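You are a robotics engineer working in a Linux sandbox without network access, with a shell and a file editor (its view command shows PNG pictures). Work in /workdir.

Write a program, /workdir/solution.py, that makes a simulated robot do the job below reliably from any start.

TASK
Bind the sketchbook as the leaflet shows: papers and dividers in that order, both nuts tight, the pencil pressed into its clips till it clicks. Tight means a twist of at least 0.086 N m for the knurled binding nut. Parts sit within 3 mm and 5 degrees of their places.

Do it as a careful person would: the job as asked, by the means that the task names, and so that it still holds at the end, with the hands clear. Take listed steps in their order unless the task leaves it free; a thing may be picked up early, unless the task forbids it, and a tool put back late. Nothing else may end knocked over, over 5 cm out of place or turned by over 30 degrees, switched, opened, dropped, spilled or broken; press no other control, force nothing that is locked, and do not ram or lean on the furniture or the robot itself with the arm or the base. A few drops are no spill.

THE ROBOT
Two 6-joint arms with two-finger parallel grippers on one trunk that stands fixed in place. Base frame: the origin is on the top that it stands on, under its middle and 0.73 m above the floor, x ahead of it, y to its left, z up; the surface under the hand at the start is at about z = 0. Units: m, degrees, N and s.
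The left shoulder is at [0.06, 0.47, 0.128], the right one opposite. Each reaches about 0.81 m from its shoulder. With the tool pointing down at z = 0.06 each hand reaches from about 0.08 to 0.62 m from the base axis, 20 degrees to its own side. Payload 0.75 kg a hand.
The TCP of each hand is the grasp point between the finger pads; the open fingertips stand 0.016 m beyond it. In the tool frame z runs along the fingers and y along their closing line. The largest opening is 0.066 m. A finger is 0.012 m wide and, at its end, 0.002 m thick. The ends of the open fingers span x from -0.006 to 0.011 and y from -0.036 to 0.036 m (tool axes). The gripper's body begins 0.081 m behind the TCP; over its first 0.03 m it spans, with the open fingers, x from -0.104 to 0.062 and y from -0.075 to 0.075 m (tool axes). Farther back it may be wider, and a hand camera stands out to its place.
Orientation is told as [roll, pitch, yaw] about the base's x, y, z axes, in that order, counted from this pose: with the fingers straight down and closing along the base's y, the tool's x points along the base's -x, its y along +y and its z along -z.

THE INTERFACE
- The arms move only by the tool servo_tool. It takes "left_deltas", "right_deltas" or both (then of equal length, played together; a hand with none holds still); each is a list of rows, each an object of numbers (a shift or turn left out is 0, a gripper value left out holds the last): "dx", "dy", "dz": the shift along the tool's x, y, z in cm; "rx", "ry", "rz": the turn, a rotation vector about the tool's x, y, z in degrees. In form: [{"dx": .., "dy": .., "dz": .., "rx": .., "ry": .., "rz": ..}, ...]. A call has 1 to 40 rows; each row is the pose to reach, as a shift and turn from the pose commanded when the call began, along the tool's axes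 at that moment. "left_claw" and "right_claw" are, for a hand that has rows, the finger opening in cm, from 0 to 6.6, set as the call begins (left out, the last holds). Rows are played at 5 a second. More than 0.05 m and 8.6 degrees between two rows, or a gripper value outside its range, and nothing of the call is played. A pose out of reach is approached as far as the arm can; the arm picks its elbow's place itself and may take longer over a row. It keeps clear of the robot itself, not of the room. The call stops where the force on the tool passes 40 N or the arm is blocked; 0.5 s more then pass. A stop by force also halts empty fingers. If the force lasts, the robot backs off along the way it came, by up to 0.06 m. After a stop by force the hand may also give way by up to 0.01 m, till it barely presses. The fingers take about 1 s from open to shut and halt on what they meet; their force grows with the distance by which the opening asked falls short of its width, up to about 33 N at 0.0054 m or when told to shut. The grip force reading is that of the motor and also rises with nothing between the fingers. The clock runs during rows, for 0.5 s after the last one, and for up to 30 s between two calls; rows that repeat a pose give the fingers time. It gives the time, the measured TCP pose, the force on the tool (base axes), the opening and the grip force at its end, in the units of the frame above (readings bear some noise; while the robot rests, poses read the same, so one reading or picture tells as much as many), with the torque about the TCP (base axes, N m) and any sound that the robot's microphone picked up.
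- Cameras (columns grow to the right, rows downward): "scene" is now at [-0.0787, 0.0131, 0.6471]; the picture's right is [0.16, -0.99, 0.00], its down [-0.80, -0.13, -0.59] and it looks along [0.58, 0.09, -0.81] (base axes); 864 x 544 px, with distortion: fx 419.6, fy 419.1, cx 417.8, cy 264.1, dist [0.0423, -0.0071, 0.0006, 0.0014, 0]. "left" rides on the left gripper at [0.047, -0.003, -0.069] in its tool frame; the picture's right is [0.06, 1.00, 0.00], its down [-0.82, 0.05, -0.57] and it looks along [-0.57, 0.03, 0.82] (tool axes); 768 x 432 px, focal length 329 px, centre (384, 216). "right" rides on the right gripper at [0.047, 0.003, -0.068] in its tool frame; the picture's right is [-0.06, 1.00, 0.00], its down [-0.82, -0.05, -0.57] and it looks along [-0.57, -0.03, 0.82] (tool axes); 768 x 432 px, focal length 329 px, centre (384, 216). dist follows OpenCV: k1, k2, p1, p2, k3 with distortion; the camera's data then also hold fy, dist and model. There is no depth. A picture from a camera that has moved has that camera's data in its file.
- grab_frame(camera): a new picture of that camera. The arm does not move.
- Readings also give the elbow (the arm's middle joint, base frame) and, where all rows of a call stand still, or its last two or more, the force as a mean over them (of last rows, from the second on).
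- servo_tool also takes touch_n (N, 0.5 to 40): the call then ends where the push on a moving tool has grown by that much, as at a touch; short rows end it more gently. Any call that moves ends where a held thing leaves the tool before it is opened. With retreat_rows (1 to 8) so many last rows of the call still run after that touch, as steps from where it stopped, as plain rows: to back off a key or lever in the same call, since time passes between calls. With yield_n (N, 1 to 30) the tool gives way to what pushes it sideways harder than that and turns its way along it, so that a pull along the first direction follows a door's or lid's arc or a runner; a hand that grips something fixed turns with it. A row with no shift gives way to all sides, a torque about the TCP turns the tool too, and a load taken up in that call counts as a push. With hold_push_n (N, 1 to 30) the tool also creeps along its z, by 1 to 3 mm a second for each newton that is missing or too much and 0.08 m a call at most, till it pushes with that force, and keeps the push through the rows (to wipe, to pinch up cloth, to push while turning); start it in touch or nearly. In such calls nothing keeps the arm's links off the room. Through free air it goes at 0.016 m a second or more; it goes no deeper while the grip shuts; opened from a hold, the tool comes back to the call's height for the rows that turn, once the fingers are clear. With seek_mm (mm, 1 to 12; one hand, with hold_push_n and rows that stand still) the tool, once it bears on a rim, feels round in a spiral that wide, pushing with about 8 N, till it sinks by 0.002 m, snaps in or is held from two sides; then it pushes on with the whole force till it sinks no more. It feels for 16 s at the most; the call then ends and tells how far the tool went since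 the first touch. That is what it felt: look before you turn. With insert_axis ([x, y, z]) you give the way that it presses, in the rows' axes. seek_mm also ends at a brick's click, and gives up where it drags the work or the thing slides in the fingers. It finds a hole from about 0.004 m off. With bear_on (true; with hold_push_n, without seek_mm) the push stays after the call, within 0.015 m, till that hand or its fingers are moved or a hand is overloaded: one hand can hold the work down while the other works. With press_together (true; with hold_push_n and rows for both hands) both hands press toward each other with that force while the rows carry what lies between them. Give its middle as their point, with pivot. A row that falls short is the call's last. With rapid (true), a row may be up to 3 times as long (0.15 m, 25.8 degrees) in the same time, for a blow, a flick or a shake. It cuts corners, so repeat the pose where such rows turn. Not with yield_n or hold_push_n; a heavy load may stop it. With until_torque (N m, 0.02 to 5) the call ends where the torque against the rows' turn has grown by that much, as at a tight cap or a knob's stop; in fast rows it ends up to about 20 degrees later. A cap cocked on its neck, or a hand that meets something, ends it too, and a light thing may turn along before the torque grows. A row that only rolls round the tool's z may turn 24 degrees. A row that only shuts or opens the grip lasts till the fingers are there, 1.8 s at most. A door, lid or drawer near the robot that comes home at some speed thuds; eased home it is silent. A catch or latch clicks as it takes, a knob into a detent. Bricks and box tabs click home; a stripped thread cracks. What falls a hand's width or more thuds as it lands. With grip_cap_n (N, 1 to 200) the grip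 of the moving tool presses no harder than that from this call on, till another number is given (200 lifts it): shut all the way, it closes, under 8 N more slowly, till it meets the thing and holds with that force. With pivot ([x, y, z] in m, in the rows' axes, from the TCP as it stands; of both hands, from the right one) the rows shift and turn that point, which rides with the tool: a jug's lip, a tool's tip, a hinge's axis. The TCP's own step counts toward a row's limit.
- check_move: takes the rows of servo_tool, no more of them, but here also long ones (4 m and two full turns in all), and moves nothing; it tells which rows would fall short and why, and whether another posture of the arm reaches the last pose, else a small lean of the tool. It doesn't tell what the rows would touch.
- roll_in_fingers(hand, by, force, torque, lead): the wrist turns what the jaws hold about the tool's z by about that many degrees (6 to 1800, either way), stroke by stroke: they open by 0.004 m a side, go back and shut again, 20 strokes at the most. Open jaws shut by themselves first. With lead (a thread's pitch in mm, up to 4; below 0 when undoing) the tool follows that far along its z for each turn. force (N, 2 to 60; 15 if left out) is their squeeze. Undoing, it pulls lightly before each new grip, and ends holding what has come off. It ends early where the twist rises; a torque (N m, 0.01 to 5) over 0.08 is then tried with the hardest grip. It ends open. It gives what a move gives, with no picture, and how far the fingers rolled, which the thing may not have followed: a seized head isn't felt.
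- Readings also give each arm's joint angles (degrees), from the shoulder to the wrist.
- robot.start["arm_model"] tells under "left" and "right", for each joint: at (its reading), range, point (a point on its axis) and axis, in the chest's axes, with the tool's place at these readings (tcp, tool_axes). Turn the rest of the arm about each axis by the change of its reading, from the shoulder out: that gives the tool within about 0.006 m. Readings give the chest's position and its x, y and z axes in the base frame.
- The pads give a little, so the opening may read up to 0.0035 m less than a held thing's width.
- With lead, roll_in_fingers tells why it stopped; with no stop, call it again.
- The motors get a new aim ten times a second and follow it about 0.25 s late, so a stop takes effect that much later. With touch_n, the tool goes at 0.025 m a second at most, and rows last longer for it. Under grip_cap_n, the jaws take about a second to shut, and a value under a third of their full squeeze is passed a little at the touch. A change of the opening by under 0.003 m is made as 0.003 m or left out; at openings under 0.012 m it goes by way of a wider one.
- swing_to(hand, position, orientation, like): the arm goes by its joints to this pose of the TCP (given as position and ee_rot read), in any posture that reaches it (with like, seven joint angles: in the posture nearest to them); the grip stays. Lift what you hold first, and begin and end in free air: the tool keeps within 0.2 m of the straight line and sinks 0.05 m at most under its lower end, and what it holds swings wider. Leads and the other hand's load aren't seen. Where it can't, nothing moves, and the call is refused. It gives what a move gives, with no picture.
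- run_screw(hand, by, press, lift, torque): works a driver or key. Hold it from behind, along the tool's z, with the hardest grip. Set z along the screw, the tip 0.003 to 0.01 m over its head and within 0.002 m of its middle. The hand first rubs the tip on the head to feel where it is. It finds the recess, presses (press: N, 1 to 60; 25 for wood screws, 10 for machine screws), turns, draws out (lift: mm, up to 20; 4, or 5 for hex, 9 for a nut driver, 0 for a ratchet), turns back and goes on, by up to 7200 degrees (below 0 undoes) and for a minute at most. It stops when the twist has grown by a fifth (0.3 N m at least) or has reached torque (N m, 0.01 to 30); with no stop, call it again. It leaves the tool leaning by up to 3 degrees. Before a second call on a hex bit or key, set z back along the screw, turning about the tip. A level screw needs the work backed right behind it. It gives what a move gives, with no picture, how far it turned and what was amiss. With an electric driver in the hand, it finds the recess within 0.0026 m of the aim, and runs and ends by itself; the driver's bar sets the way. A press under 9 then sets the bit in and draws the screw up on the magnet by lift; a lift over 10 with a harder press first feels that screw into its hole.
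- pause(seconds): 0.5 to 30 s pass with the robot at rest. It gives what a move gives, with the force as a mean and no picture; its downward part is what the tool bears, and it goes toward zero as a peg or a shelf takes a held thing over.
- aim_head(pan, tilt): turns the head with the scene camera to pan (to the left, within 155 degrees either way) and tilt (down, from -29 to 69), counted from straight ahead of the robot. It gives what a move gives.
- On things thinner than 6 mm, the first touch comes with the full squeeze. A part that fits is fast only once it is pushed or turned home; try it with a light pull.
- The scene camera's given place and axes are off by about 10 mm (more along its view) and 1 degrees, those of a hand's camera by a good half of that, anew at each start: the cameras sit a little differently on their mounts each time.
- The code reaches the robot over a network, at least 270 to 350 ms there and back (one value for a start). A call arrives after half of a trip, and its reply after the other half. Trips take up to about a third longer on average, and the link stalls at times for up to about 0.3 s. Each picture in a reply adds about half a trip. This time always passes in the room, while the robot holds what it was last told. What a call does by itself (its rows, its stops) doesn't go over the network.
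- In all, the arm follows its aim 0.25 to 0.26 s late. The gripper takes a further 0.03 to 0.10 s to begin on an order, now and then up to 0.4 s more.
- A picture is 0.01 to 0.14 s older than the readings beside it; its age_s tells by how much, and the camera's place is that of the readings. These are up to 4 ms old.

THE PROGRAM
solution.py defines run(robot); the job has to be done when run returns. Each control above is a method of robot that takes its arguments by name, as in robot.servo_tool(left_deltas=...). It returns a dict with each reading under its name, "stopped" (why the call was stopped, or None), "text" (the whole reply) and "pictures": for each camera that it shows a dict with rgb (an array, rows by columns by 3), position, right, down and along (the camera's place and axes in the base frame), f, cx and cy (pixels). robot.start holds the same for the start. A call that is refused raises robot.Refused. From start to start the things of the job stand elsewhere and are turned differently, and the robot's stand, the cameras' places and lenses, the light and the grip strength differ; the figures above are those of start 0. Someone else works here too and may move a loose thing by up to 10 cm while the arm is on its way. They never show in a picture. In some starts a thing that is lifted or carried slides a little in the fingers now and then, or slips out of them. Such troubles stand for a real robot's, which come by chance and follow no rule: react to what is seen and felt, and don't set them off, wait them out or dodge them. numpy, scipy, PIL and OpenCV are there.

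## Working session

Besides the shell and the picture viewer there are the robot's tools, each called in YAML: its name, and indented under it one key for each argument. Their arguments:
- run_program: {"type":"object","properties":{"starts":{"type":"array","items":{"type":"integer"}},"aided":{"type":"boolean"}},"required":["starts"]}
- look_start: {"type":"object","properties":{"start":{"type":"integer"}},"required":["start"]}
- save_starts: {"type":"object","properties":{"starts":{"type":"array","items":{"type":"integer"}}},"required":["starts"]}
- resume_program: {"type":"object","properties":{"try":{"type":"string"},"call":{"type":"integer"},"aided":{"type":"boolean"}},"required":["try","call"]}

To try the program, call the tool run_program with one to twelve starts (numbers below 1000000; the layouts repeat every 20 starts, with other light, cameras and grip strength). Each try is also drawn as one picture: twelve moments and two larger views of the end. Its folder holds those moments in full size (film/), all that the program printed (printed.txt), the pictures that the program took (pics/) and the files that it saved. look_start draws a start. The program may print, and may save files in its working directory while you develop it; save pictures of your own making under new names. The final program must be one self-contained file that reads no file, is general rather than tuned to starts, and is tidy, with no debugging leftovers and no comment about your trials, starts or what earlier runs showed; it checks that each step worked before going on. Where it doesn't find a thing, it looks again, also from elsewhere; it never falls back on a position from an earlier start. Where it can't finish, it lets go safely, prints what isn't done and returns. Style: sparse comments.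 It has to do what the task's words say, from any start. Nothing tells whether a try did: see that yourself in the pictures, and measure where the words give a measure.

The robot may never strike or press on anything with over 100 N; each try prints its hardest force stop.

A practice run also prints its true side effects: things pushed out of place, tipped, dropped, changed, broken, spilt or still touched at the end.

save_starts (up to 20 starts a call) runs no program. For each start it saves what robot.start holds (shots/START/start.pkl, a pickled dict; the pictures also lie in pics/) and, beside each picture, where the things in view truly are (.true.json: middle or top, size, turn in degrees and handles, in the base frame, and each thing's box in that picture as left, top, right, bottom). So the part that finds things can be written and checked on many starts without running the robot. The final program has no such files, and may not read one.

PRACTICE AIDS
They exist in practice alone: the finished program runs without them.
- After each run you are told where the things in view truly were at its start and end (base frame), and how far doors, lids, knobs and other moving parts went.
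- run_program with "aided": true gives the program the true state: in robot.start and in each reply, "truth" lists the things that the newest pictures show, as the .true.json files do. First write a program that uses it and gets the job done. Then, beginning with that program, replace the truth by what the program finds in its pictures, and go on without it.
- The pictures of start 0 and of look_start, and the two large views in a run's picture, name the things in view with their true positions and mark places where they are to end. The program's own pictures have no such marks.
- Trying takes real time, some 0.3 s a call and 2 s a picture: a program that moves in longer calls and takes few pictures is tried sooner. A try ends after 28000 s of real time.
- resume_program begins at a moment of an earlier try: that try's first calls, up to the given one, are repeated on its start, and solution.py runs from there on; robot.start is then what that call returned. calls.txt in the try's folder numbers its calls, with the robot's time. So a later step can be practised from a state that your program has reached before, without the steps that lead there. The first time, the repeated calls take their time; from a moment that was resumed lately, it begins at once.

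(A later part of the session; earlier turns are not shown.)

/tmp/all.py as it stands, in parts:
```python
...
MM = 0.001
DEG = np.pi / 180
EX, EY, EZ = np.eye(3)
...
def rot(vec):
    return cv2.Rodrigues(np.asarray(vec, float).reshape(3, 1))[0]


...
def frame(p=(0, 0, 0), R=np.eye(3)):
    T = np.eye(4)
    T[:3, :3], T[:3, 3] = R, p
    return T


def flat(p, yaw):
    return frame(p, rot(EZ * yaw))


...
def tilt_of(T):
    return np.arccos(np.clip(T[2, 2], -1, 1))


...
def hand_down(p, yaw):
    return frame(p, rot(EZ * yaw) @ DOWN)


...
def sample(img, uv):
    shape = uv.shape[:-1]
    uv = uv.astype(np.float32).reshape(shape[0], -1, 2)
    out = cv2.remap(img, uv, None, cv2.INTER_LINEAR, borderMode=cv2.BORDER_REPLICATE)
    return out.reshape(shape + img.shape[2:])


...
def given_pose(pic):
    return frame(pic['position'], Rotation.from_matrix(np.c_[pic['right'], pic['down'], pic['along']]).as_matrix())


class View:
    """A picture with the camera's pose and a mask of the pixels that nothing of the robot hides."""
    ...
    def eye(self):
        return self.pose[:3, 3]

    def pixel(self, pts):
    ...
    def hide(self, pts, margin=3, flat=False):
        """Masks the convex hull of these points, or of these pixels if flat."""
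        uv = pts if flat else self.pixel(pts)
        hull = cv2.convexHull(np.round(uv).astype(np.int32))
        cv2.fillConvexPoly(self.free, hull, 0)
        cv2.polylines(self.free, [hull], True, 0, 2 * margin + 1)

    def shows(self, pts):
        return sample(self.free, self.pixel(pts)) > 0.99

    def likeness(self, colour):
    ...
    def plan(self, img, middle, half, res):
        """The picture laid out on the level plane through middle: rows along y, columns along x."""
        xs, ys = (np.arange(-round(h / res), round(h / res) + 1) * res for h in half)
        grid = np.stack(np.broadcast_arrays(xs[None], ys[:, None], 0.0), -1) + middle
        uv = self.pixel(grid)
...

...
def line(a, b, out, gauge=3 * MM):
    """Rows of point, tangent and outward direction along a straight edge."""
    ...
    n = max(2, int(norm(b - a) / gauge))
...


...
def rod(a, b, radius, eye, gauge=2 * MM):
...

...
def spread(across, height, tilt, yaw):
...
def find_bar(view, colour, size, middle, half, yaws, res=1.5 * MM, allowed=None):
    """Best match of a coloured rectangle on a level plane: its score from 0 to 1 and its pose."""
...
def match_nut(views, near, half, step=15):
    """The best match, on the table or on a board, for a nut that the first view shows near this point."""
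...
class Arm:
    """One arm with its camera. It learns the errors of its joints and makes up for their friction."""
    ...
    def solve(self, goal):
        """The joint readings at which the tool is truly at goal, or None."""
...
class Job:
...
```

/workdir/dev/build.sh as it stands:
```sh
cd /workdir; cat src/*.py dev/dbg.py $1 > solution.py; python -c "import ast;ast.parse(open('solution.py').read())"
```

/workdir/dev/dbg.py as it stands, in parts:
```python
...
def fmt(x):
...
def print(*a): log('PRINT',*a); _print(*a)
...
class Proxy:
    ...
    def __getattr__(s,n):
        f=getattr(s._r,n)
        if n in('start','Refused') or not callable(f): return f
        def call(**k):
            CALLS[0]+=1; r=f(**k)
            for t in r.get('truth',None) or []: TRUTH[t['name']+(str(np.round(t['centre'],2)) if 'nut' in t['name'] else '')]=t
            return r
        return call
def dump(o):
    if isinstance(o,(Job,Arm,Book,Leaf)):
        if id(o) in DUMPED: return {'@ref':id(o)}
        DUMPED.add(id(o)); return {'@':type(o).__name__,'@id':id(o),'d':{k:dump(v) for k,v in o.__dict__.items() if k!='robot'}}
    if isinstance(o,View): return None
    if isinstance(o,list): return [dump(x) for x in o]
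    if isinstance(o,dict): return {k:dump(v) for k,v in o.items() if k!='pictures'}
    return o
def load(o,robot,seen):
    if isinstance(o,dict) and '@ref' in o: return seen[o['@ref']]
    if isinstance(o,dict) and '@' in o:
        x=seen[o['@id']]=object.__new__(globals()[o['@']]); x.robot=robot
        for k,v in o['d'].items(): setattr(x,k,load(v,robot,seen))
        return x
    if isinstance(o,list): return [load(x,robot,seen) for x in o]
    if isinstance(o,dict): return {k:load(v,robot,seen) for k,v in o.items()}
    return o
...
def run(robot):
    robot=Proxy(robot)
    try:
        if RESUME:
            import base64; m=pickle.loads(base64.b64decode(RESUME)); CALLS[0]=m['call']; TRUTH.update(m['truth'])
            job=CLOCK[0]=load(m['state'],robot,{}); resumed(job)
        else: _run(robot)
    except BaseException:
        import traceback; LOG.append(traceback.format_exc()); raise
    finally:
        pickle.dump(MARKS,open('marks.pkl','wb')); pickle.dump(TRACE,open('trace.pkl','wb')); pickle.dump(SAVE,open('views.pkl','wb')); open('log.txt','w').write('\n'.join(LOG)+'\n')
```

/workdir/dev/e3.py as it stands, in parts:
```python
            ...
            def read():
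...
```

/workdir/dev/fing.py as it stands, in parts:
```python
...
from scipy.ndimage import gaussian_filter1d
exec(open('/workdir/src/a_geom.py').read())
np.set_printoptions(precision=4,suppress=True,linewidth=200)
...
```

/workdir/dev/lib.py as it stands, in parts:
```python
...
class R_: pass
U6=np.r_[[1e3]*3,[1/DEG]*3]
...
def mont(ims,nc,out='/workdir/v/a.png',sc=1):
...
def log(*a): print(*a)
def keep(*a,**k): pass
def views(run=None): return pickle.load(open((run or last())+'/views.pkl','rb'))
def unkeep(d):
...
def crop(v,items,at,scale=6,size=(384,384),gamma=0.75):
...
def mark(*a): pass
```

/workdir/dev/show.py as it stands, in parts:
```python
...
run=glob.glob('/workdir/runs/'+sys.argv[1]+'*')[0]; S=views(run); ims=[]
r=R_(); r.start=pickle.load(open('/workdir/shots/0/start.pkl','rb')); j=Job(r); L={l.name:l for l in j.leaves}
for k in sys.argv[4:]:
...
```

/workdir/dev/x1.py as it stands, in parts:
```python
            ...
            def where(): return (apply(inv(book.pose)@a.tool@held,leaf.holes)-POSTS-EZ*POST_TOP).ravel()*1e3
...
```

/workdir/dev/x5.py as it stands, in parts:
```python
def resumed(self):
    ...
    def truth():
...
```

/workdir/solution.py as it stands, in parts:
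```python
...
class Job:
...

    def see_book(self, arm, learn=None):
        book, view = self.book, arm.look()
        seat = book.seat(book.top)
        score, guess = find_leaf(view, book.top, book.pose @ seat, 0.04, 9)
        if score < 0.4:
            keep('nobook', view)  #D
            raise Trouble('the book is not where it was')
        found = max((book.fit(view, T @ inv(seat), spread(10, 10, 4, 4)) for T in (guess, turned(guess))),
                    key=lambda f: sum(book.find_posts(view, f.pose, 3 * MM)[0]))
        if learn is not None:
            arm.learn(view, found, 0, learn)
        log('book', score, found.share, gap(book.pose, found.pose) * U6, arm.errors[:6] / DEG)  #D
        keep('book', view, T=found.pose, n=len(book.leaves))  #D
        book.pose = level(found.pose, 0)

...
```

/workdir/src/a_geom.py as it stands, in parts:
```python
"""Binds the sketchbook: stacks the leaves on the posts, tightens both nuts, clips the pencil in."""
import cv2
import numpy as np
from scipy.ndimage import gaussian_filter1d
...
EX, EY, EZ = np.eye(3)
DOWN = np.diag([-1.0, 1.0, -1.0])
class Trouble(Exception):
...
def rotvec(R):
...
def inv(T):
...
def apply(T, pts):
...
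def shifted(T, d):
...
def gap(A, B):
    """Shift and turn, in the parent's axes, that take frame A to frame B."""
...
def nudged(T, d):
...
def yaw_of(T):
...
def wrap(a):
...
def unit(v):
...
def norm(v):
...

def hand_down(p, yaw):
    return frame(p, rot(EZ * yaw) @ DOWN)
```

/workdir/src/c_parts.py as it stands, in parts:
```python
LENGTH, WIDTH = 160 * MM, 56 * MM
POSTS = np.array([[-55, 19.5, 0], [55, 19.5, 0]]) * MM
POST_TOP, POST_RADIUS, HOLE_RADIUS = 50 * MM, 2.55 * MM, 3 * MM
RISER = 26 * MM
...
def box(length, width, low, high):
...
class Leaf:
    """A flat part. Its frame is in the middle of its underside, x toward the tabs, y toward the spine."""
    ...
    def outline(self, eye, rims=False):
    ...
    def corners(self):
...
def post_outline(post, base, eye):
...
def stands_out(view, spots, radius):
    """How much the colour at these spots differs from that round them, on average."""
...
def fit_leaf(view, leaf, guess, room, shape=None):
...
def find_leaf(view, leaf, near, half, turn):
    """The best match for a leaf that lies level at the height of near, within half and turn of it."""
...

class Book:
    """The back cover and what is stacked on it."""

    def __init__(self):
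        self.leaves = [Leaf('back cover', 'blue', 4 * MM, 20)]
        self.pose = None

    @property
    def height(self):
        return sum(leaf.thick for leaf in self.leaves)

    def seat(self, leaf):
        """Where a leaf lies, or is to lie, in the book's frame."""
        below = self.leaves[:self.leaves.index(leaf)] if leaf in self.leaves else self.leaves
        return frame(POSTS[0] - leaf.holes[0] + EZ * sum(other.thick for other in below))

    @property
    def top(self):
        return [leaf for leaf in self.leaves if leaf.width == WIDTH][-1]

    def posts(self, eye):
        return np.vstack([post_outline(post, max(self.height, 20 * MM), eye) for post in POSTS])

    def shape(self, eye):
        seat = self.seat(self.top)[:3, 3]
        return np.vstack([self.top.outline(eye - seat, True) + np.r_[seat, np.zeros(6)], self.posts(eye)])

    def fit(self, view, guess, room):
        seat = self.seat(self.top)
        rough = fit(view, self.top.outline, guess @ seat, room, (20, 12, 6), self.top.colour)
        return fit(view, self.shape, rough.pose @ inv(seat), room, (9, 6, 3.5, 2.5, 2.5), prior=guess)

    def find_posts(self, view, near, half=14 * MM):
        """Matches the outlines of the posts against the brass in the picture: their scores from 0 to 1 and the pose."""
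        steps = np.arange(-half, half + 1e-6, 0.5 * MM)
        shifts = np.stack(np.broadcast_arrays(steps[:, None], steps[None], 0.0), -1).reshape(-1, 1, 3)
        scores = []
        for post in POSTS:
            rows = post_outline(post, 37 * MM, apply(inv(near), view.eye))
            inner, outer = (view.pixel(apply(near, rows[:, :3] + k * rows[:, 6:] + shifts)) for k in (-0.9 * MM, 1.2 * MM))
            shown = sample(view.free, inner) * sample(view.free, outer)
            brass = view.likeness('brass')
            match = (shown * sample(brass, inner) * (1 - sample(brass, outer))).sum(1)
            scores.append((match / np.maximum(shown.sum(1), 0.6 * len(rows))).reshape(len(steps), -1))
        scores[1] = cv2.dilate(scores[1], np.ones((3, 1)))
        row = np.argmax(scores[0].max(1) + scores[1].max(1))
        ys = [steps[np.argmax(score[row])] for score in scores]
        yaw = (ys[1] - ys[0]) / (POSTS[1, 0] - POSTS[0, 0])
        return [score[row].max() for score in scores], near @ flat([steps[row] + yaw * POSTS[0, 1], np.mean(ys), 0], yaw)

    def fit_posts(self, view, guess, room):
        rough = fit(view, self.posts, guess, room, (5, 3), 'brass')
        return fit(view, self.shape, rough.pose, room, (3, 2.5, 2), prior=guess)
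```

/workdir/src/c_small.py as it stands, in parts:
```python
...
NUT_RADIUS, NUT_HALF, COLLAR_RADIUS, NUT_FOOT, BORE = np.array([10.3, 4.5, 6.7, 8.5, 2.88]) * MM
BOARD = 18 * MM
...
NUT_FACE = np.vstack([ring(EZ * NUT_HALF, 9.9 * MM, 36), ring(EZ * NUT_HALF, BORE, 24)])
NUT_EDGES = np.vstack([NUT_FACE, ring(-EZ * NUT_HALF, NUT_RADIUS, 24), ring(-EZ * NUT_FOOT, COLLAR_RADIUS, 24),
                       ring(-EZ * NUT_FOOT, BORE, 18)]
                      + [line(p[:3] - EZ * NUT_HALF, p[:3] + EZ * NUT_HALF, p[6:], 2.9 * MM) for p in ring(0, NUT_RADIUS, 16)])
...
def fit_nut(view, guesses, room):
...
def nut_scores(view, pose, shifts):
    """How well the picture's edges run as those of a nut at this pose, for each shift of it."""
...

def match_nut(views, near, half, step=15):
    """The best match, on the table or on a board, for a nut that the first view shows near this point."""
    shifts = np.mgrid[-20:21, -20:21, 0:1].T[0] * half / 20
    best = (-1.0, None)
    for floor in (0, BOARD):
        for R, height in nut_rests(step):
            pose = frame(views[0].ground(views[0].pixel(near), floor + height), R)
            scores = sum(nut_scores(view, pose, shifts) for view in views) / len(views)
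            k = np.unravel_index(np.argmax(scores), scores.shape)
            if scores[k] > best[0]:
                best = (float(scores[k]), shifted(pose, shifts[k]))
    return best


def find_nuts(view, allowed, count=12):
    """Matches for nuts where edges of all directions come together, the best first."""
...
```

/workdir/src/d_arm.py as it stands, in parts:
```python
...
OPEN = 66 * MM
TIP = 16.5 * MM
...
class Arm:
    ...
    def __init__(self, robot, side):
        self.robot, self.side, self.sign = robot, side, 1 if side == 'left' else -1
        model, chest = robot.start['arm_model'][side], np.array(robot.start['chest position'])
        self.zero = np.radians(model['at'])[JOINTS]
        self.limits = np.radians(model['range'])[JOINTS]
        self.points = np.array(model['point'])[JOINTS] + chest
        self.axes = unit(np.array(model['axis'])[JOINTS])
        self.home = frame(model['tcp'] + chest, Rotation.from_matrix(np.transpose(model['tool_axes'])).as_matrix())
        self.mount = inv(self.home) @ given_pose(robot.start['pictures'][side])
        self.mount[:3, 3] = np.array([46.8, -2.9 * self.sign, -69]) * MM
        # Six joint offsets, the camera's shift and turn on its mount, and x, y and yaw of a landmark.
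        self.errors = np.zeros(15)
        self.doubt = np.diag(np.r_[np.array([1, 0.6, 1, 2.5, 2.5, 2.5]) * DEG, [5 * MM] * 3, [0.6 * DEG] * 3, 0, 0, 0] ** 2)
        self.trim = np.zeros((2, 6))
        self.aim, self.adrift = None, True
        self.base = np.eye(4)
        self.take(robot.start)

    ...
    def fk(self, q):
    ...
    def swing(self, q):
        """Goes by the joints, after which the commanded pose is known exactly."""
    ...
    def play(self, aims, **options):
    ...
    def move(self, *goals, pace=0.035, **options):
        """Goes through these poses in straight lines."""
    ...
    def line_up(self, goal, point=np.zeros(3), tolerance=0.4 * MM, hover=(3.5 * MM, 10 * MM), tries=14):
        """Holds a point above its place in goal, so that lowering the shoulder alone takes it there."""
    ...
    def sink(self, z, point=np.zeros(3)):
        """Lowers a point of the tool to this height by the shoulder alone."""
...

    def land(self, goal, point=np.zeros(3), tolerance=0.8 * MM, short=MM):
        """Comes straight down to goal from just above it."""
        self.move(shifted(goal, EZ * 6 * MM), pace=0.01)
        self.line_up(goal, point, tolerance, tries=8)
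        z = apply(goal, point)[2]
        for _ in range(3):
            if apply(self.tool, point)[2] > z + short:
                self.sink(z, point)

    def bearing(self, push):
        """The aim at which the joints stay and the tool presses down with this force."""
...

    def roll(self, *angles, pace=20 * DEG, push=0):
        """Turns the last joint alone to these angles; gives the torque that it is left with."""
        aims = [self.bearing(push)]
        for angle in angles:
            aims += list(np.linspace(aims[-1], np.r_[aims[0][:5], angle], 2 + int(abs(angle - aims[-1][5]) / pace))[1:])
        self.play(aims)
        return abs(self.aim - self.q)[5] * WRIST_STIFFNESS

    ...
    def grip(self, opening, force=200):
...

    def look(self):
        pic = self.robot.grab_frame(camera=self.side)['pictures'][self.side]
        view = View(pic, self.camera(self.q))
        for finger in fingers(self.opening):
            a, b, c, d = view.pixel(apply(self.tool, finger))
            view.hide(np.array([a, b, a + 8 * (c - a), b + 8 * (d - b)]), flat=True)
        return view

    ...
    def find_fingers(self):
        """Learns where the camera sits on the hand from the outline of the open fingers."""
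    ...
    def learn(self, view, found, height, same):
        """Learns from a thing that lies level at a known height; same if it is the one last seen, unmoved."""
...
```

View /workdir/v/a.png

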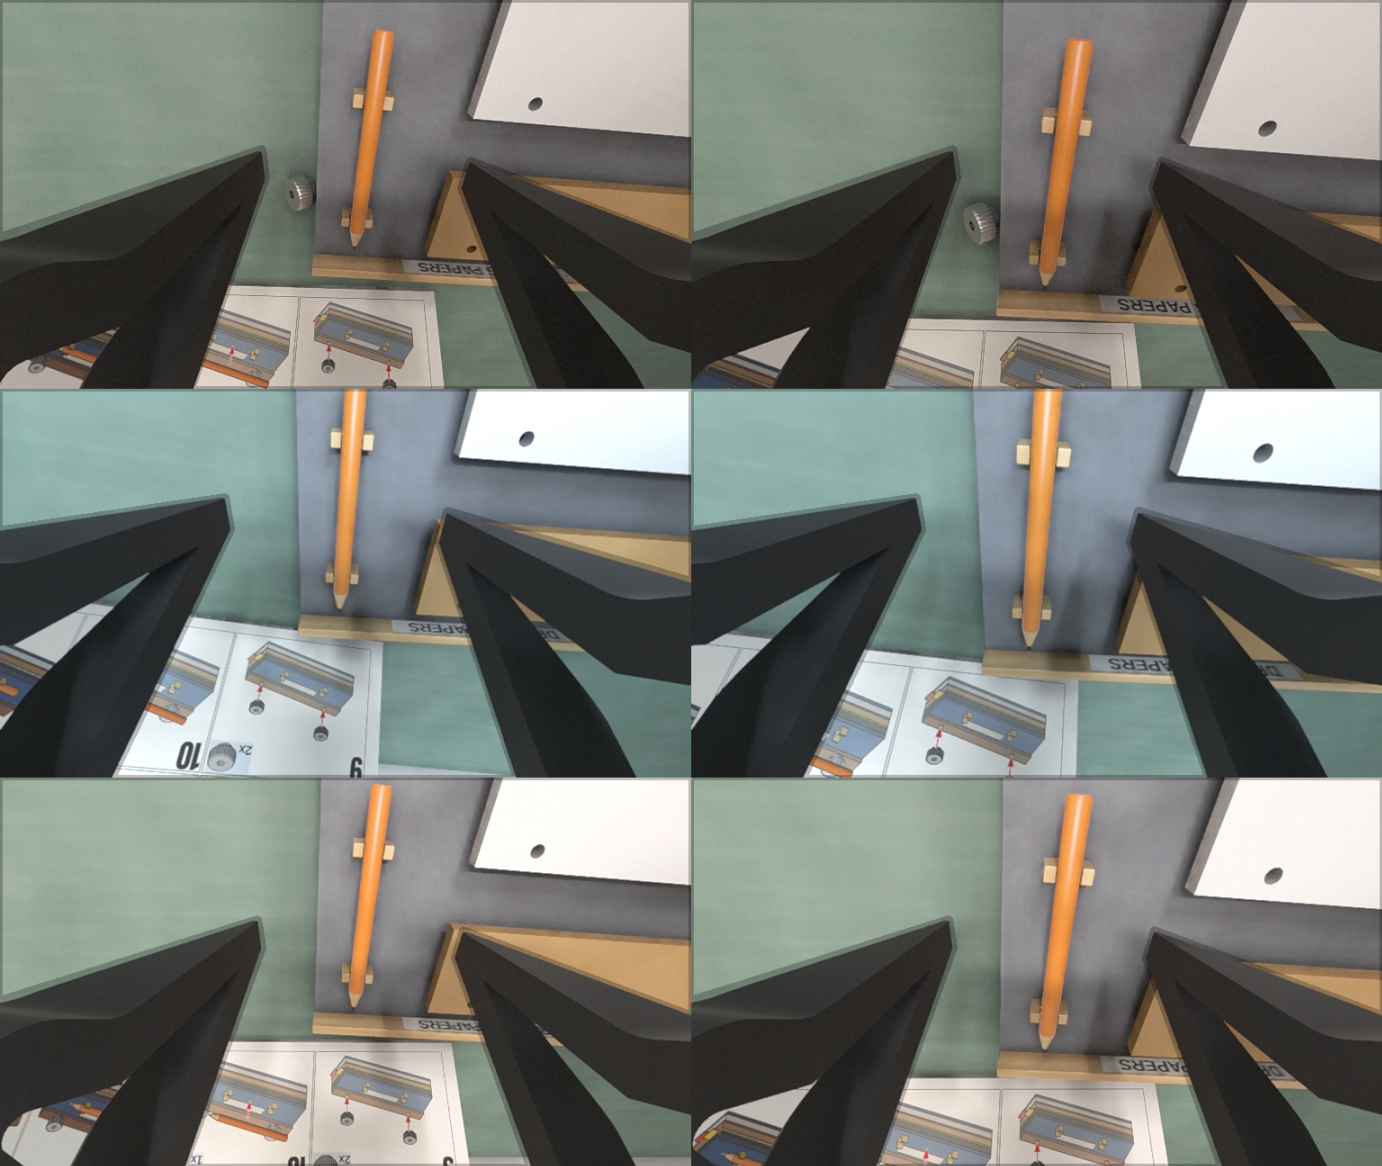

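View /workdir/v/b.png

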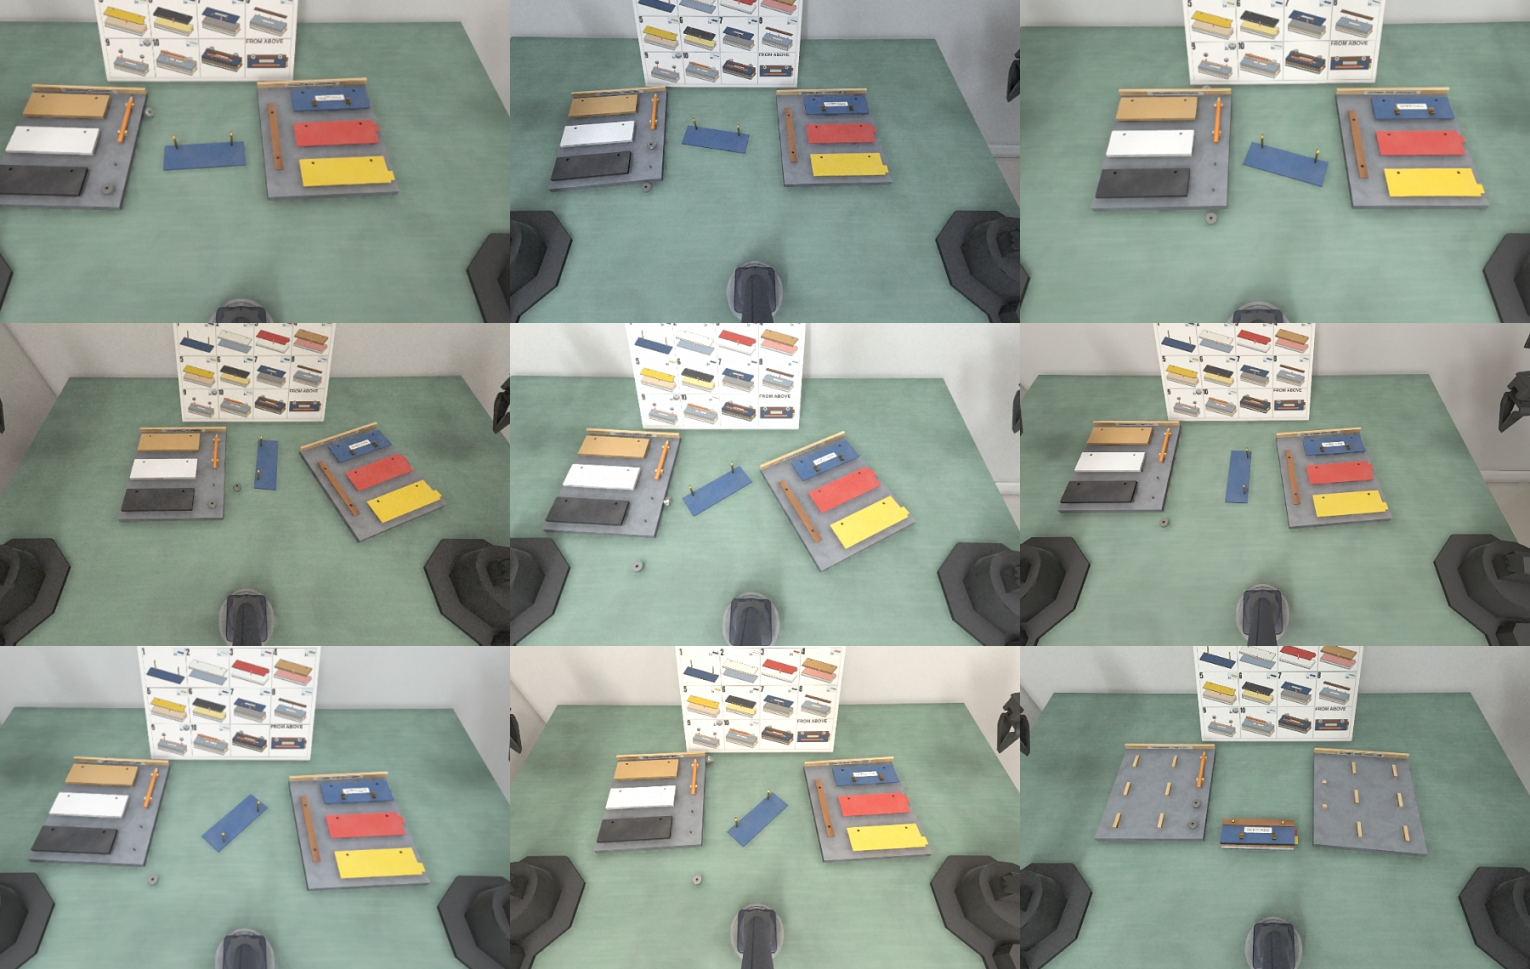

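```bash
cd /workdir; cat > dev/t17.py <<'E'
exec(open('dev/lib.py').read())
ims=[]
for s in (1,5,7,8,10,14,18,19):
    S=[d for d in views('runs/013_start%d'%s) if d['tag']=='nut']; TR,D=pickle.load(open('runs/013_start%d/truth.pkl'%s,'rb'))
    groups={}
    for d in S: groups.setdefault(tuple(d['p']),[]).append(d)
    for p,g in groups.items():
        V=[unkeep(d) for d in g]; p=np.array(p); out=[]
        for use in ([0,1],[1,2],[0,1,2]):
            if max(use)>=len(V): continue
            t=time.time(); sc,T=match_nut([V[k] for k in use],p,16*MM); out.append('%.2f tilt %3d az %4d z %2d'%(sc,tilt_of(T)/DEG,np.arctan2(T[1,2],T[0,2])/DEG,T[2,3]*1e3))
        print(s,np.round(p*1e3),out,'%.1fs'%(time.time()-t))
        if tilt_of(T)>0.1 or p[0]>0.44: ims+=[crop(v,[(nut_edges,T)],T[:3,3],3,(300,300)) for v in (V+V)[:3]]
mont(ims,6,sc=0.85)
r=R_(); r.start=pickle.load(open('/workdir/shots/0/start.pkl','rb')); a=Arm(r,'left'); print(a.limits.T/DEG)
for P in ([0.12,0.17],[0.13,0.22],[0.36,0.03]):
  for az in range(0,360,45):
    o=[]
    for lean,flip in ((40,0),(-35,1)):
        T=flat([*P,0.015],az*DEG+np.pi*flip)@frame([0,0,0],rot(-EY*lean*DEG))@hand_down([0,0,0],0); q=a.solve(T)
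        o.append(None if q is None else np.round(q/DEG))
    print(P,az,-T[:3,2],o)
E
python dev/t17.py
```

```text
1 [235. 231.  25.] ['0.47 tilt   0 az    0 z 26', '0.43 tilt   0 az    0 z 26', '0.44 tilt   0 az    0 z 26'] 2.0s
1 [423. 185.   9.] ['0.48 tilt  51 az  -90 z 10', '0.53 tilt  51 az -105 z 10', '0.48 tilt  51 az  -90 z 10'] 2.4s
5 [217. 240.   7.] ['0.71 tilt   0 az    0 z  8', '0.68 tilt   0 az    0 z  8', '0.72 tilt   0 az    0 z  8'] 2.6s
5 [317. 241.  25.] ['0.57 tilt   0 az    0 z 26', '0.49 tilt   0 az    0 z 26', '0.56 tilt   0 az    0 z 26'] 2.2s
7 [197.  82.   7.] ['0.72 tilt   0 az    0 z  8', '0.66 tilt   0 az    0 z  8', '0.68 tilt   0 az    0 z  8'] 2.6s
7 [504. 110.   7.] ['0.86 tilt   0 az    0 z  8', '0.84 tilt   0 az    0 z  8', '0.86 tilt   0 az    0 z  8'] 1.9s
8 [236.  74.  25.] ['0.56 tilt   0 az    0 z 26', '0.56 tilt   0 az    0 z 26', '0.55 tilt   0 az    0 z 26'] 1.6s
8 [294.  17.   7.] ['0.59 tilt 180 az    0 z  4', '0.55 tilt 180 az    0 z  4', '0.58 tilt 180 az    0 z  4'] 1.8s
10 [103. 233.   7.] ['0.68 tilt   0 az    0 z  8', '0.65 tilt   0 az    0 z  8', '0.68 tilt   0 az    0 z  8'] 1.8s
10 [248. 196.  10.] ['0.52 tilt  90 az  -90 z 10', '0.47 tilt  90 az  -90 z 10', '0.46 tilt  90 az  -90 z 10'] 1.8s
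14 [191. 225.   7.] ['0.05 tilt  51 az  165 z 28', '0.05 tilt  51 az  -30 z 28', '0.03 tilt  51 az   14 z 28'] 2.0s
14 [509. 326.   7.] ['0.75 tilt   0 az    0 z  8', '0.71 tilt   0 az    0 z  8', '0.74 tilt   0 az    0 z  8'] 2.0s
18 [144. 183.   7.] ['0.67 tilt   0 az    0 z  8', '0.67 tilt   0 az    0 z  8', '0.67 tilt   0 az    0 z  8'] 2.0s
18 [467. 363.   7.] ['0.73 tilt   0 az    0 z  8', '0.74 tilt   0 az    0 z  8', '0.73 tilt   0 az    0 z  8'] 2.0s
19 [112. 124.   7.] ['0.66 tilt   0 az    0 z  8', '0.59 tilt   0 az    0 z  8', '0.61 tilt   0 az    0 z  8'] 1.7s
19 [447. 119.   9.] ['0.27 tilt   0 az    0 z  8', '0.25 tilt  51 az  -59 z 10', '0.25 tilt   0 az    0 z  8'] 1.3s
[[-175. -104.    2. -175. -105. -175.]
 [ 175.   70.  178.  175.  126.  175.]]
[0.12, 0.17] 0 [-0.57  0.    0.82] [array([103.,  13., 130., -47.,  58., 136.]), array([100.,  11., 130., -43.,  55., -49.])]
[0.12, 0.17] 45 [-0.41 -0.41  0.82] [array([ 94.,  24., 110., -25.,  79., 152.]), array([ 93.,  21., 112., -23.,  75., -30.])]
[0.12, 0.17] 90 [-0.   -0.57  0.82] [None, array([ 82.,  27., 103.,  -5.,  85.,  -6.])]
[0.12, 0.17] 135 [ 0.41 -0.41  0.82] [array([  69.,   28.,  103.,   15.,   86., -162.]), array([ 70.,  25., 106.,  14.,  82.,  19.])]
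[0.12, 0.17] 180 [ 0.57 -0.    0.82] [array([  58.,   19.,  119.,   35.,   70., -143.]), array([ 60.,  17., 120.,  33.,  66.,  40.])]
[0.12, 0.17] 225 [0.41 0.41 0.82] [array([  54.,    7.,  140.,   62.,   46., -131.]), array([ 57.,   5., 139.,  56.,  43.,  57.])]
[0.12, 0.17] 270 [0.   0.57 0.82] [array([  71.,   -4.,  155.,  128.,   16., -144.]), array([ 72.,  -5., 152.,  98.,  10.,  67.])]
[0.12, 0.17] 315 [-0.41  0.41  0.82] [array([ 98.,   0., 150., -84.,  31., 129.]), array([ 95.,  -1., 147., -72.,  28., -66.])]
[0.13, 0.22] 0 [-0.57  0.    0.82] [array([103.,   7., 140., -49.,  56., 140.]), array([100.,   4., 141., -45.,  52., -46.])]
[0.13, 0.22] 45 [-0.41 -0.41  0.82] [array([ 93.,  18., 122., -26.,  74., 153.]), array([ 92.,  15., 124., -25.,  70., -29.])]
[0.13, 0.22] 90 [-0.   -0.57  0.82] [array([ 80.,  23., 112.,  -7.,  84., 173.]), array([ 79.,  20., 115.,  -6.,  80.,  -8.])]
[0.13, 0.22] 135 [ 0.41 -0.41  0.82] [array([  65.,   22.,  114.,   13.,   82., -166.]), array([ 65.,  19., 117.,  12.,  78.,  14.])]
[0.13, 0.22] 180 [ 0.57 -0.    0.82] [array([  52.,   15.,  127.,   33.,   69., -149.]), array([ 54.,  12., 129.,  30.,  66.,  34.])]
[0.13, 0.22] 225 [0.41 0.41 0.82] [array([  45.,    2.,  147.,   58.,   49., -137.]), array([ 48.,   0., 146.,  53.,  46.,  51.])]
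[0.13, 0.22] 270 [0.   0.57 0.82] [array([  60.,  -11.,  163.,  113.,   20., -139.]), array([ 63., -12., 161.,  91.,  15.,  66.])]
[0.13, 0.22] 315 [-0.41  0.41  0.82] [array([ 97.,  -7., 160., -89.,  31., 133.]), array([ 94.,  -9., 157., -76.,  26., -63.])]
[0.36, 0.03] 0 [-0.57  0.    0.82] [array([ 69.,  36.,  88., -50.,  51., 100.]), array([ 67.,  36.,  86., -43.,  51., -88.])]
[0.36, 0.03] 45 [-0.41 -0.41  0.82] [array([ 68.,  56.,  50., -36.,  92., 118.]), array([ 67.,  53.,  52., -32.,  89., -63.])]
[0.36, 0.03] 90 [-0.   -0.57  0.82] [None, None]
[0.36, 0.03] 135 [ 0.41 -0.41  0.82] [None, None]
[0.36, 0.03] 180 [ 0.57 -0.    0.82] [None, None]
[0.36, 0.03] 225 [0.41 0.41 0.82] [array([  42.,   45.,   71.,   42.,   72., -110.]), array([43., 44., 71., 37., 71., 74.])]
[0.36, 0.03] 270 [0.   0.57 0.82] [array([ 46.,  30., 100.,  56.,  32., -88.]), array([ 47.,  30.,  97.,  44.,  34., 104.])]
[0.36, 0.03] 315 [-0.41  0.41  0.82] [array([ 59.,  26., 106., -47.,  12.,  58.]), array([  59.,   27.,  103.,  -26.,   18., -144.])]
```

View /workdir/v/a.png

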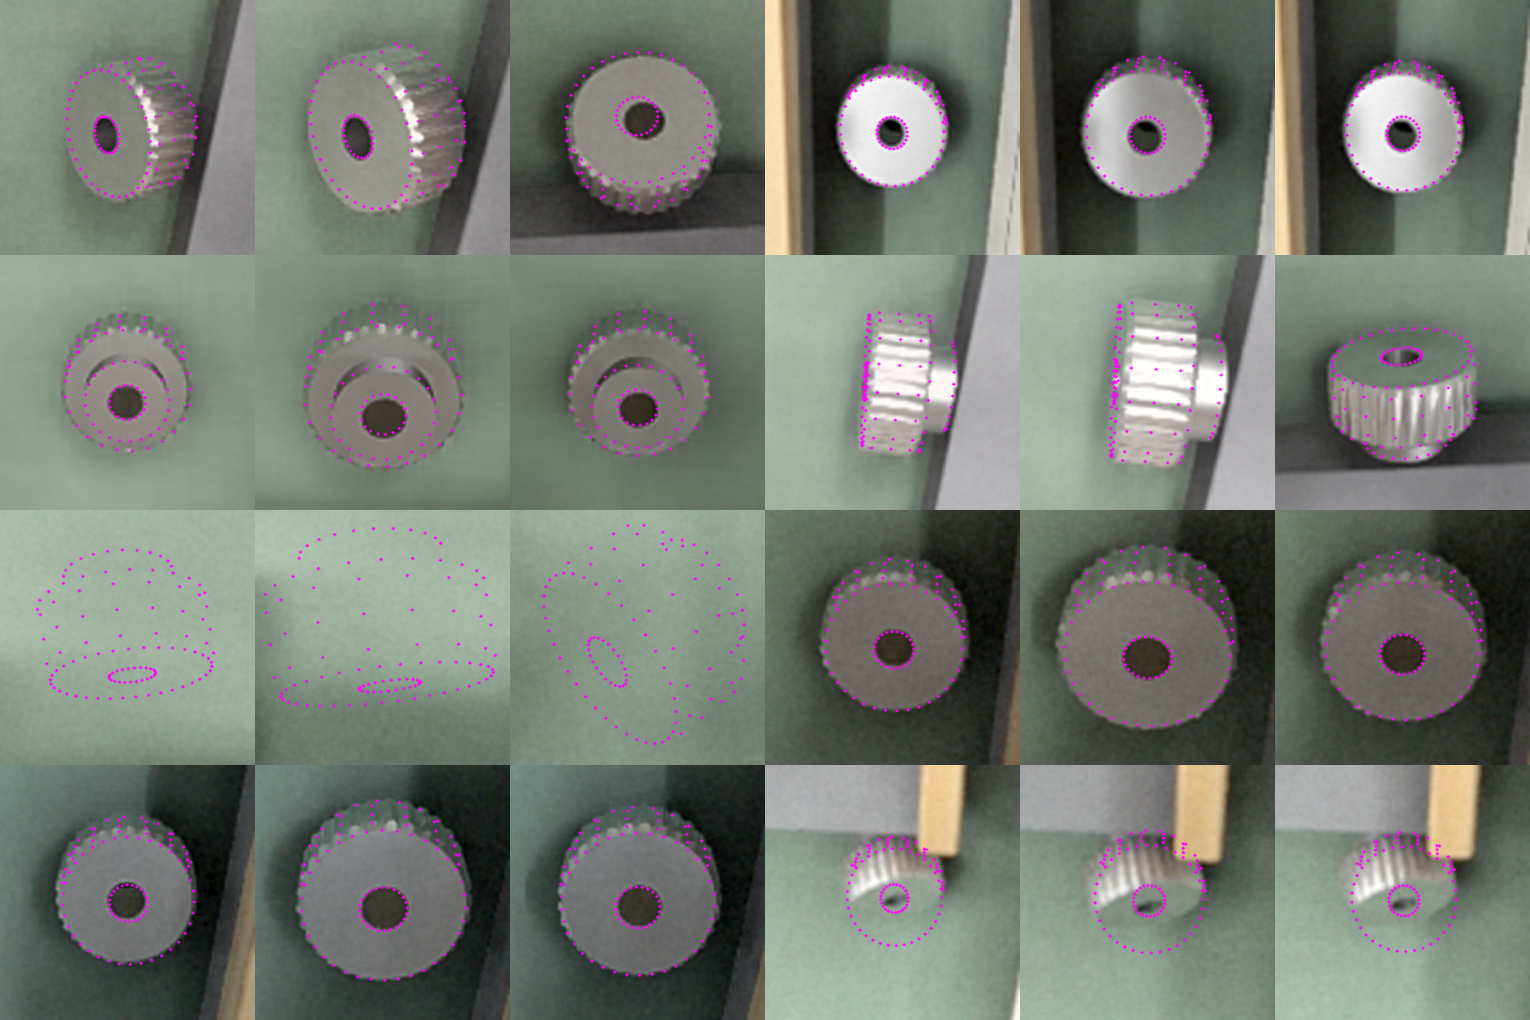

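```bash
cd /workdir; cp -r src /tmp/src_bak_1; python - <<'E'
import re
def sub(f,a,b):
    s=open(f).read(); assert s.count(a)==1,(f,a,s.count(a)); open(f,'w').write(s.replace(a,b))
sub('src/a_geom.py','import cv2\n','from contextlib import suppress\n\nimport cv2\n')
sub('src/a_geom.py','''def hand_down(p, yaw):
    return frame(p, rot(EZ * yaw) @ DOWN)
''','''def hand_down(p, yaw, lean=0.0):
    """A tool pose; a positive lean lowers the gripper's long side, a negative one the camera's side."""
    return frame(p, rot(EZ * yaw) @ rot(EY * lean) @ DOWN)


def backed(T, d):
    return T @ frame(-EZ * d)


def level(T, z):
    return flat([*T[:2, 3], z], yaw_of(T))


def turned(T, really=True):
    return T @ flat([0, 0, 0], np.pi * really)


def raised(T, z):
    return shifted(T, EZ * max(0, z - T[2, 3]))


def check(good, otherwise):
    if not good:
        raise Trouble(otherwise)
''')
# book model
s=open('src/c_parts.py').read()
i=s.index('class Book:')
s=s[:i]+'''class Book:
    """The back cover and what is stacked on it."""

    def __init__(self):
        self.leaves = [Leaf('back cover', 'blue', 4 * MM, 20)]
        self.bare = [0, 1]
        self.pose = None

    @property
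    def height(self):
        return sum(leaf.thick for leaf in self.leaves)

    def seat(self, leaf):
        """Where a leaf lies, or is to lie, in the book's frame."""
        below = self.leaves[:self.leaves.index(leaf)] if leaf in self.leaves else self.leaves
        return frame(POSTS[0] - leaf.holes[0] + EZ * sum(other.thick for other in below))

    @property
    def top(self):
        return [leaf for leaf in self.leaves if leaf.width == WIDTH][-1]

    def face(self):
        """The part of the top leaf that the strip leaves in sight, and its place in the book's frame."""
        top, covered = self.top, self.leaves[-1].width % WIDTH
        return Leaf(top.name, top.colour, top.thick, 0, WIDTH - covered, top.tab), shifted(self.seat(top), -EY * covered / 2)

    def covers(self, pts, margin=0.0):
        return np.all(np.abs(apply(inv(self.pose), pts)[..., :2]) < [LENGTH / 2 + margin, WIDTH / 2 + margin], -1)

    def posts(self, eye):
        return np.vstack([np.zeros((0, 9))] + [post_outline(POSTS[k], max(self.height, 20 * MM), eye) for k in self.bare])

    def shape(self, eye):
        seats = [(leaf, self.seat(leaf)[:3, 3]) for leaf in self.leaves[self.leaves.index(self.top):]]
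        return np.vstack([leaf.outline(eye - at, True) + np.r_[at, np.zeros(6)] for leaf, at in seats] + [self.posts(eye)])

    def fit(self, view, guess, room):
        face, seat = self.face()
        rough = fit(view, face.outline, guess @ seat, room, (20, 12, 6), face.colour)
        return fit(view, self.shape, rough.pose @ inv(seat), room, (9, 6, 3.5, 2.5, 2.5), prior=guess)

    def find_posts(self, view, near, half=14 * MM):
        """Matches the outlines of the posts against the brass in the picture: their scores from 0 to 1 and the pose."""
        steps = np.arange(-half, half + 1e-6, 0.5 * MM)
        shifts = np.stack(np.broadcast_arrays(steps[:, None], steps[None], 0.0), -1).reshape(-1, 1, 3)
        scores = []
        for k, post in enumerate(POSTS):
            rows = post_outline(post, max(self.height, 37 * MM), apply(inv(near), view.eye))
            inner, outer = (view.pixel(apply(near, rows[:, :3] + d * rows[:, 6:] + shifts)) for d in (-0.9 * MM, 1.2 * MM))
            shown = sample(view.free, inner) * sample(view.free, outer)
            brass = view.likeness('brass')
            match = (shown * sample(brass, inner) * (1 - sample(brass, outer))).sum(1) * (k in self.bare)
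            scores.append((match / np.maximum(shown.sum(1), 0.6 * len(rows))).reshape(len(steps), -1))
        row = np.argmax(cv2.blur(scores[0], (1, 2)).max(1) + cv2.blur(scores[1], (1, 2)).max(1))
        best, ys = [score[row].max() for score in scores], [steps[np.argmax(score[row])] for score in scores]
        if min(best) < 0.2:
            ys = [ys[np.argmax(best)]] * 2
        yaw = (ys[1] - ys[0]) / (POSTS[1, 0] - POSTS[0, 0])
        return best, near @ flat([steps[row] + yaw * POSTS[0, 1], np.mean(ys), 0], yaw)

    def fit_posts(self, view, guess, room):
        rough = fit(view, self.posts, guess, room, (5, 3), 'brass')
        return fit(view, self.shape, rough.pose, room, (3, 2.5, 2), prior=guess)
'''
open('src/c_parts.py','w').write(s)
sub('src/c_small.py','''def match_nut(views, near, half, step=15):
    """The best match, on the table or on a board, for a nut that the first view shows near this point."""''','''def match_nut(views, near, half, step=15, floors=(0, BOARD)):
    """The best match for a nut that the first view shows near this point."""''')
sub('src/c_small.py','for floor in (0, BOARD):','for floor in floors:')
sub('src/c_small.py','''            scores = sum(nut_scores(view, pose, shifts) for view in views) / len(views)
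''','''            scores = [nut_scores(view, pose, shifts) for view in views]
            scores = np.mean(scores[:1] + [cv2.dilate(score, np.ones((5, 5))) for score in scores[1:]], 0)
''')
open('src/c_small.py','a').write('''

def lowest(pose, pts):
    return apply(pose, pts)[:, 2].min()


def blocked(views, pts):
    """Which points no picture shows in front of the bare table or, if they lie higher than it, of a board."""
    seen, free = np.zeros(len(pts), bool), np.zeros(len(pts), bool)
    for view in views:
        shown, uv = view.shows(pts), view.pixel(pts)
        a, b, _ = sample(view.tone, uv).T
        seen |= shown
        free |= shown & np.where(pts[:, 2] > BOARD, a - b < 0.15, sample(view.likeness('table'), uv) > 0.3)
    return seen & ~free


# The pencil's frame is in its middle, with x toward the tip.
PENCIL_HALF, PENCIL_RADIUS, PENCIL_CONE = 60 * MM, 4 * MM, 10 * MM
PENCIL_BOX = box(2 * PENCIL_HALF, 2 * PENCIL_RADIUS, -PENCIL_RADIUS, PENCIL_RADIUS)
CLIPPED = np.array([0, -15, 41]) * MM


def pencil_outline(eye):
    blunt, neck = -EX * PENCIL_HALF, EX * (PENCIL_HALF - PENCIL_CONE)
    rows = [rod(blunt, neck, PENCIL_RADIUS, eye)]
    for end, out in ((blunt, -EX), (neck, EX)):
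        side = unit(np.cross(EX, eye - end))
        bulge = -np.sign((eye - end) @ out) * unit(np.cross(side, EX)) * PENCIL_RADIUS * 0.9
        rows.append(line(end + bulge - 2 * MM * side, end + bulge + 2 * MM * side, out, 0.6 * MM))
    return np.vstack(rows)


def fit_pencil(view, guess, room):
    rough = fit(view, pencil_outline, guess, room, (20, 10, 5), 'orange')
    return fit(view, pencil_outline, rough.pose, room, (3.5, 2.5), prior=guess)


def find_pencil(view, middle, half, yaws, res=MM):
    """Best match for the pencil's painted part; the tip is at the end that bare wood follows."""
    score, T = find_bar(view, 'orange', (2 * PENCIL_HALF - PENCIL_CONE, 2 * PENCIL_RADIUS), middle, half, yaws, res)
    beyond = EX * (PENCIL_HALF + np.arange(-4, 3)[:, None] * MM)
    warmth = [(sample(view.tone, view.pixel(apply(way, beyond))) @ [1, -1, 0]).mean() for way in (T, turned(T))]
    return score, turned(T, warmth[1] > warmth[0]) @ frame(EX * PENCIL_CONE / 2)
''')
sub('src/d_arm.py','''        self.aim, self.adrift = None, True
''','''        self.aim, self.adrift = None, True
        self.source = None
''')
sub('src/d_arm.py','''    def look(self):''','''    def seize(self, width, force, what):
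        """Shuts the fingers on a thing of this width and notes where it can be put back."""
        source = self.tool
        self.grip(0, force)
        log('  seized', what, self.opening * 1e3, self.reply[self.side + '_grasp_force'])  #D
        check(-3.5 * MM < self.opening - width < 2 * MM, f'the fingers missed the {what}')
        self.source = source

    def release(self, opening):
        self.source = None
        self.grip(min(OPEN, opening))

    def resync(self):
        if self.adrift:
            self.swing(self.q)

    def look(self):''')
E
cat > src/e_job.py <<'E'


BENCH = flat([0.22, 0.015, 0], -90 * DEG)
CRUISE = 0.085
LEAFLET_SLOPE = np.tan(27 * DEG)
# The front of the gripper's body and of its camera, in the tool frame.
BODY = np.array([[x, y, -81] for x in np.linspace(-104, 62, 5) for y in np.linspace(-75, 75, 5)] + [[64, 0, -57]]) * MM


def grasp(T, flip, along, depth):
    """The tool's pose for a grip across a thing's long edges, with the fingertips depth below its underside."""
    return turned(T, flip) @ hand_down([along, 0, TIP - depth], 0)


class Bench:
    """The two arms, what the scene camera shows, and the book."""

    def __init__(self, robot):
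        self.robot = robot
        self.left, self.right = self.arms = [Arm(robot, side) for side in ('left', 'right')]
        self.book = Book()
        self.scene, self.scene_shift, self.leaflet = None, np.zeros(3), None

    def other(self, arm):
        return self.arms[arm is self.left]

    def nearer(self, point):
        return self.arms[int(point[1] < 0)]

    def travel(self, arm, goal, height=CRUISE):
        """Goes up, across and down, once the other arm is out of the way."""
        other = self.other(arm)
        if abs(other.tool[1, 3] - goal[1, 3]) < 0.3 or other.tool[1, 3] * other.sign < 0.2:
            self.park(other, 0.33 if goal[1, 3] * other.sign < 0.06 else 0.5)
        self.cross(arm, goal, height)

    def cross(self, arm, goal, height=CRUISE):
        way = [raised(T, height) for T in (arm.tool, goal) if T[2, 3] < height - 3 * MM]
        arm.move(*way, goal)

    def park(self, arm, out=0.5):
        self.cross(arm, hand_down([0.3, out * arm.sign, 0.22 if out > 0.4 else 0.15], -(out < 0.4) * arm.sign * 90 * DEG))

    def fits(self, arm, tool, leaflet):
        """Whether the arm reaches this pose with its gripper's body clear of the leaflet and the book."""
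        body = apply(tool, BODY)
        return ((body[:, 0] - LEAFLET_SLOPE * body[:, 2]).max() < leaflet
                and not (self.book.covers(body, 25 * MM) & (body[:, 2] < 62 * MM)).any() and arm.solve(tool) is not None)

    def let_go(self):
        """Puts back what a hand still carries and takes both hands up and clear."""
        for arm in self.arms:
            if arm.source is not None and arm.opening > 3 * MM:
                with suppress(Trouble):
                    self.cross(arm, shifted(arm.source, EZ * 10 * MM))
                    arm.move(arm.source, pace=0.005)
            with suppress(Trouble):
                arm.release(arm.opening + 12 * MM)
        for arm in sorted(self.arms, key=lambda arm: -arm.tool[2, 3]):
            for _ in range(2):
                with suppress(Trouble, self.robot.Refused):
                    arm.move(raised(arm.tool, 0.11), pace=0.015)
                    arm.grip(OPEN)
                    if arm.tool[1, 3] * arm.sign < 0.2:
                        arm.move(shifted(arm.tool, EY * arm.sign * 0.1))
                    arm.resync()
                    break

    def survey(self):
        for arm in self.arms:
            self.park(arm)
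        self.robot.aim_head(pan=0, tilt=55)
        pic = self.robot.grab_frame(camera='scene')['pictures']['scene']
        self.scene = View(pic, shifted(given_pose(pic), self.scene_shift))
        white, _, grid = self.scene.plan(self.scene.likeness('white'), np.array([0.5, 0, 0]), (0.12, 0.1), 2 * MM)
        self.leaflet = grid[0, np.argmax(white.mean(0) > 0.4), 0]
        log('leaflet', self.leaflet * 1e3)  #D
        keep('scene', self.scene)  #D

    def spot(self, leaf, z, back=False):
        """Finds a leaf in the scene picture; the back cover differs from the front one by having no label."""
        def allowed(places):
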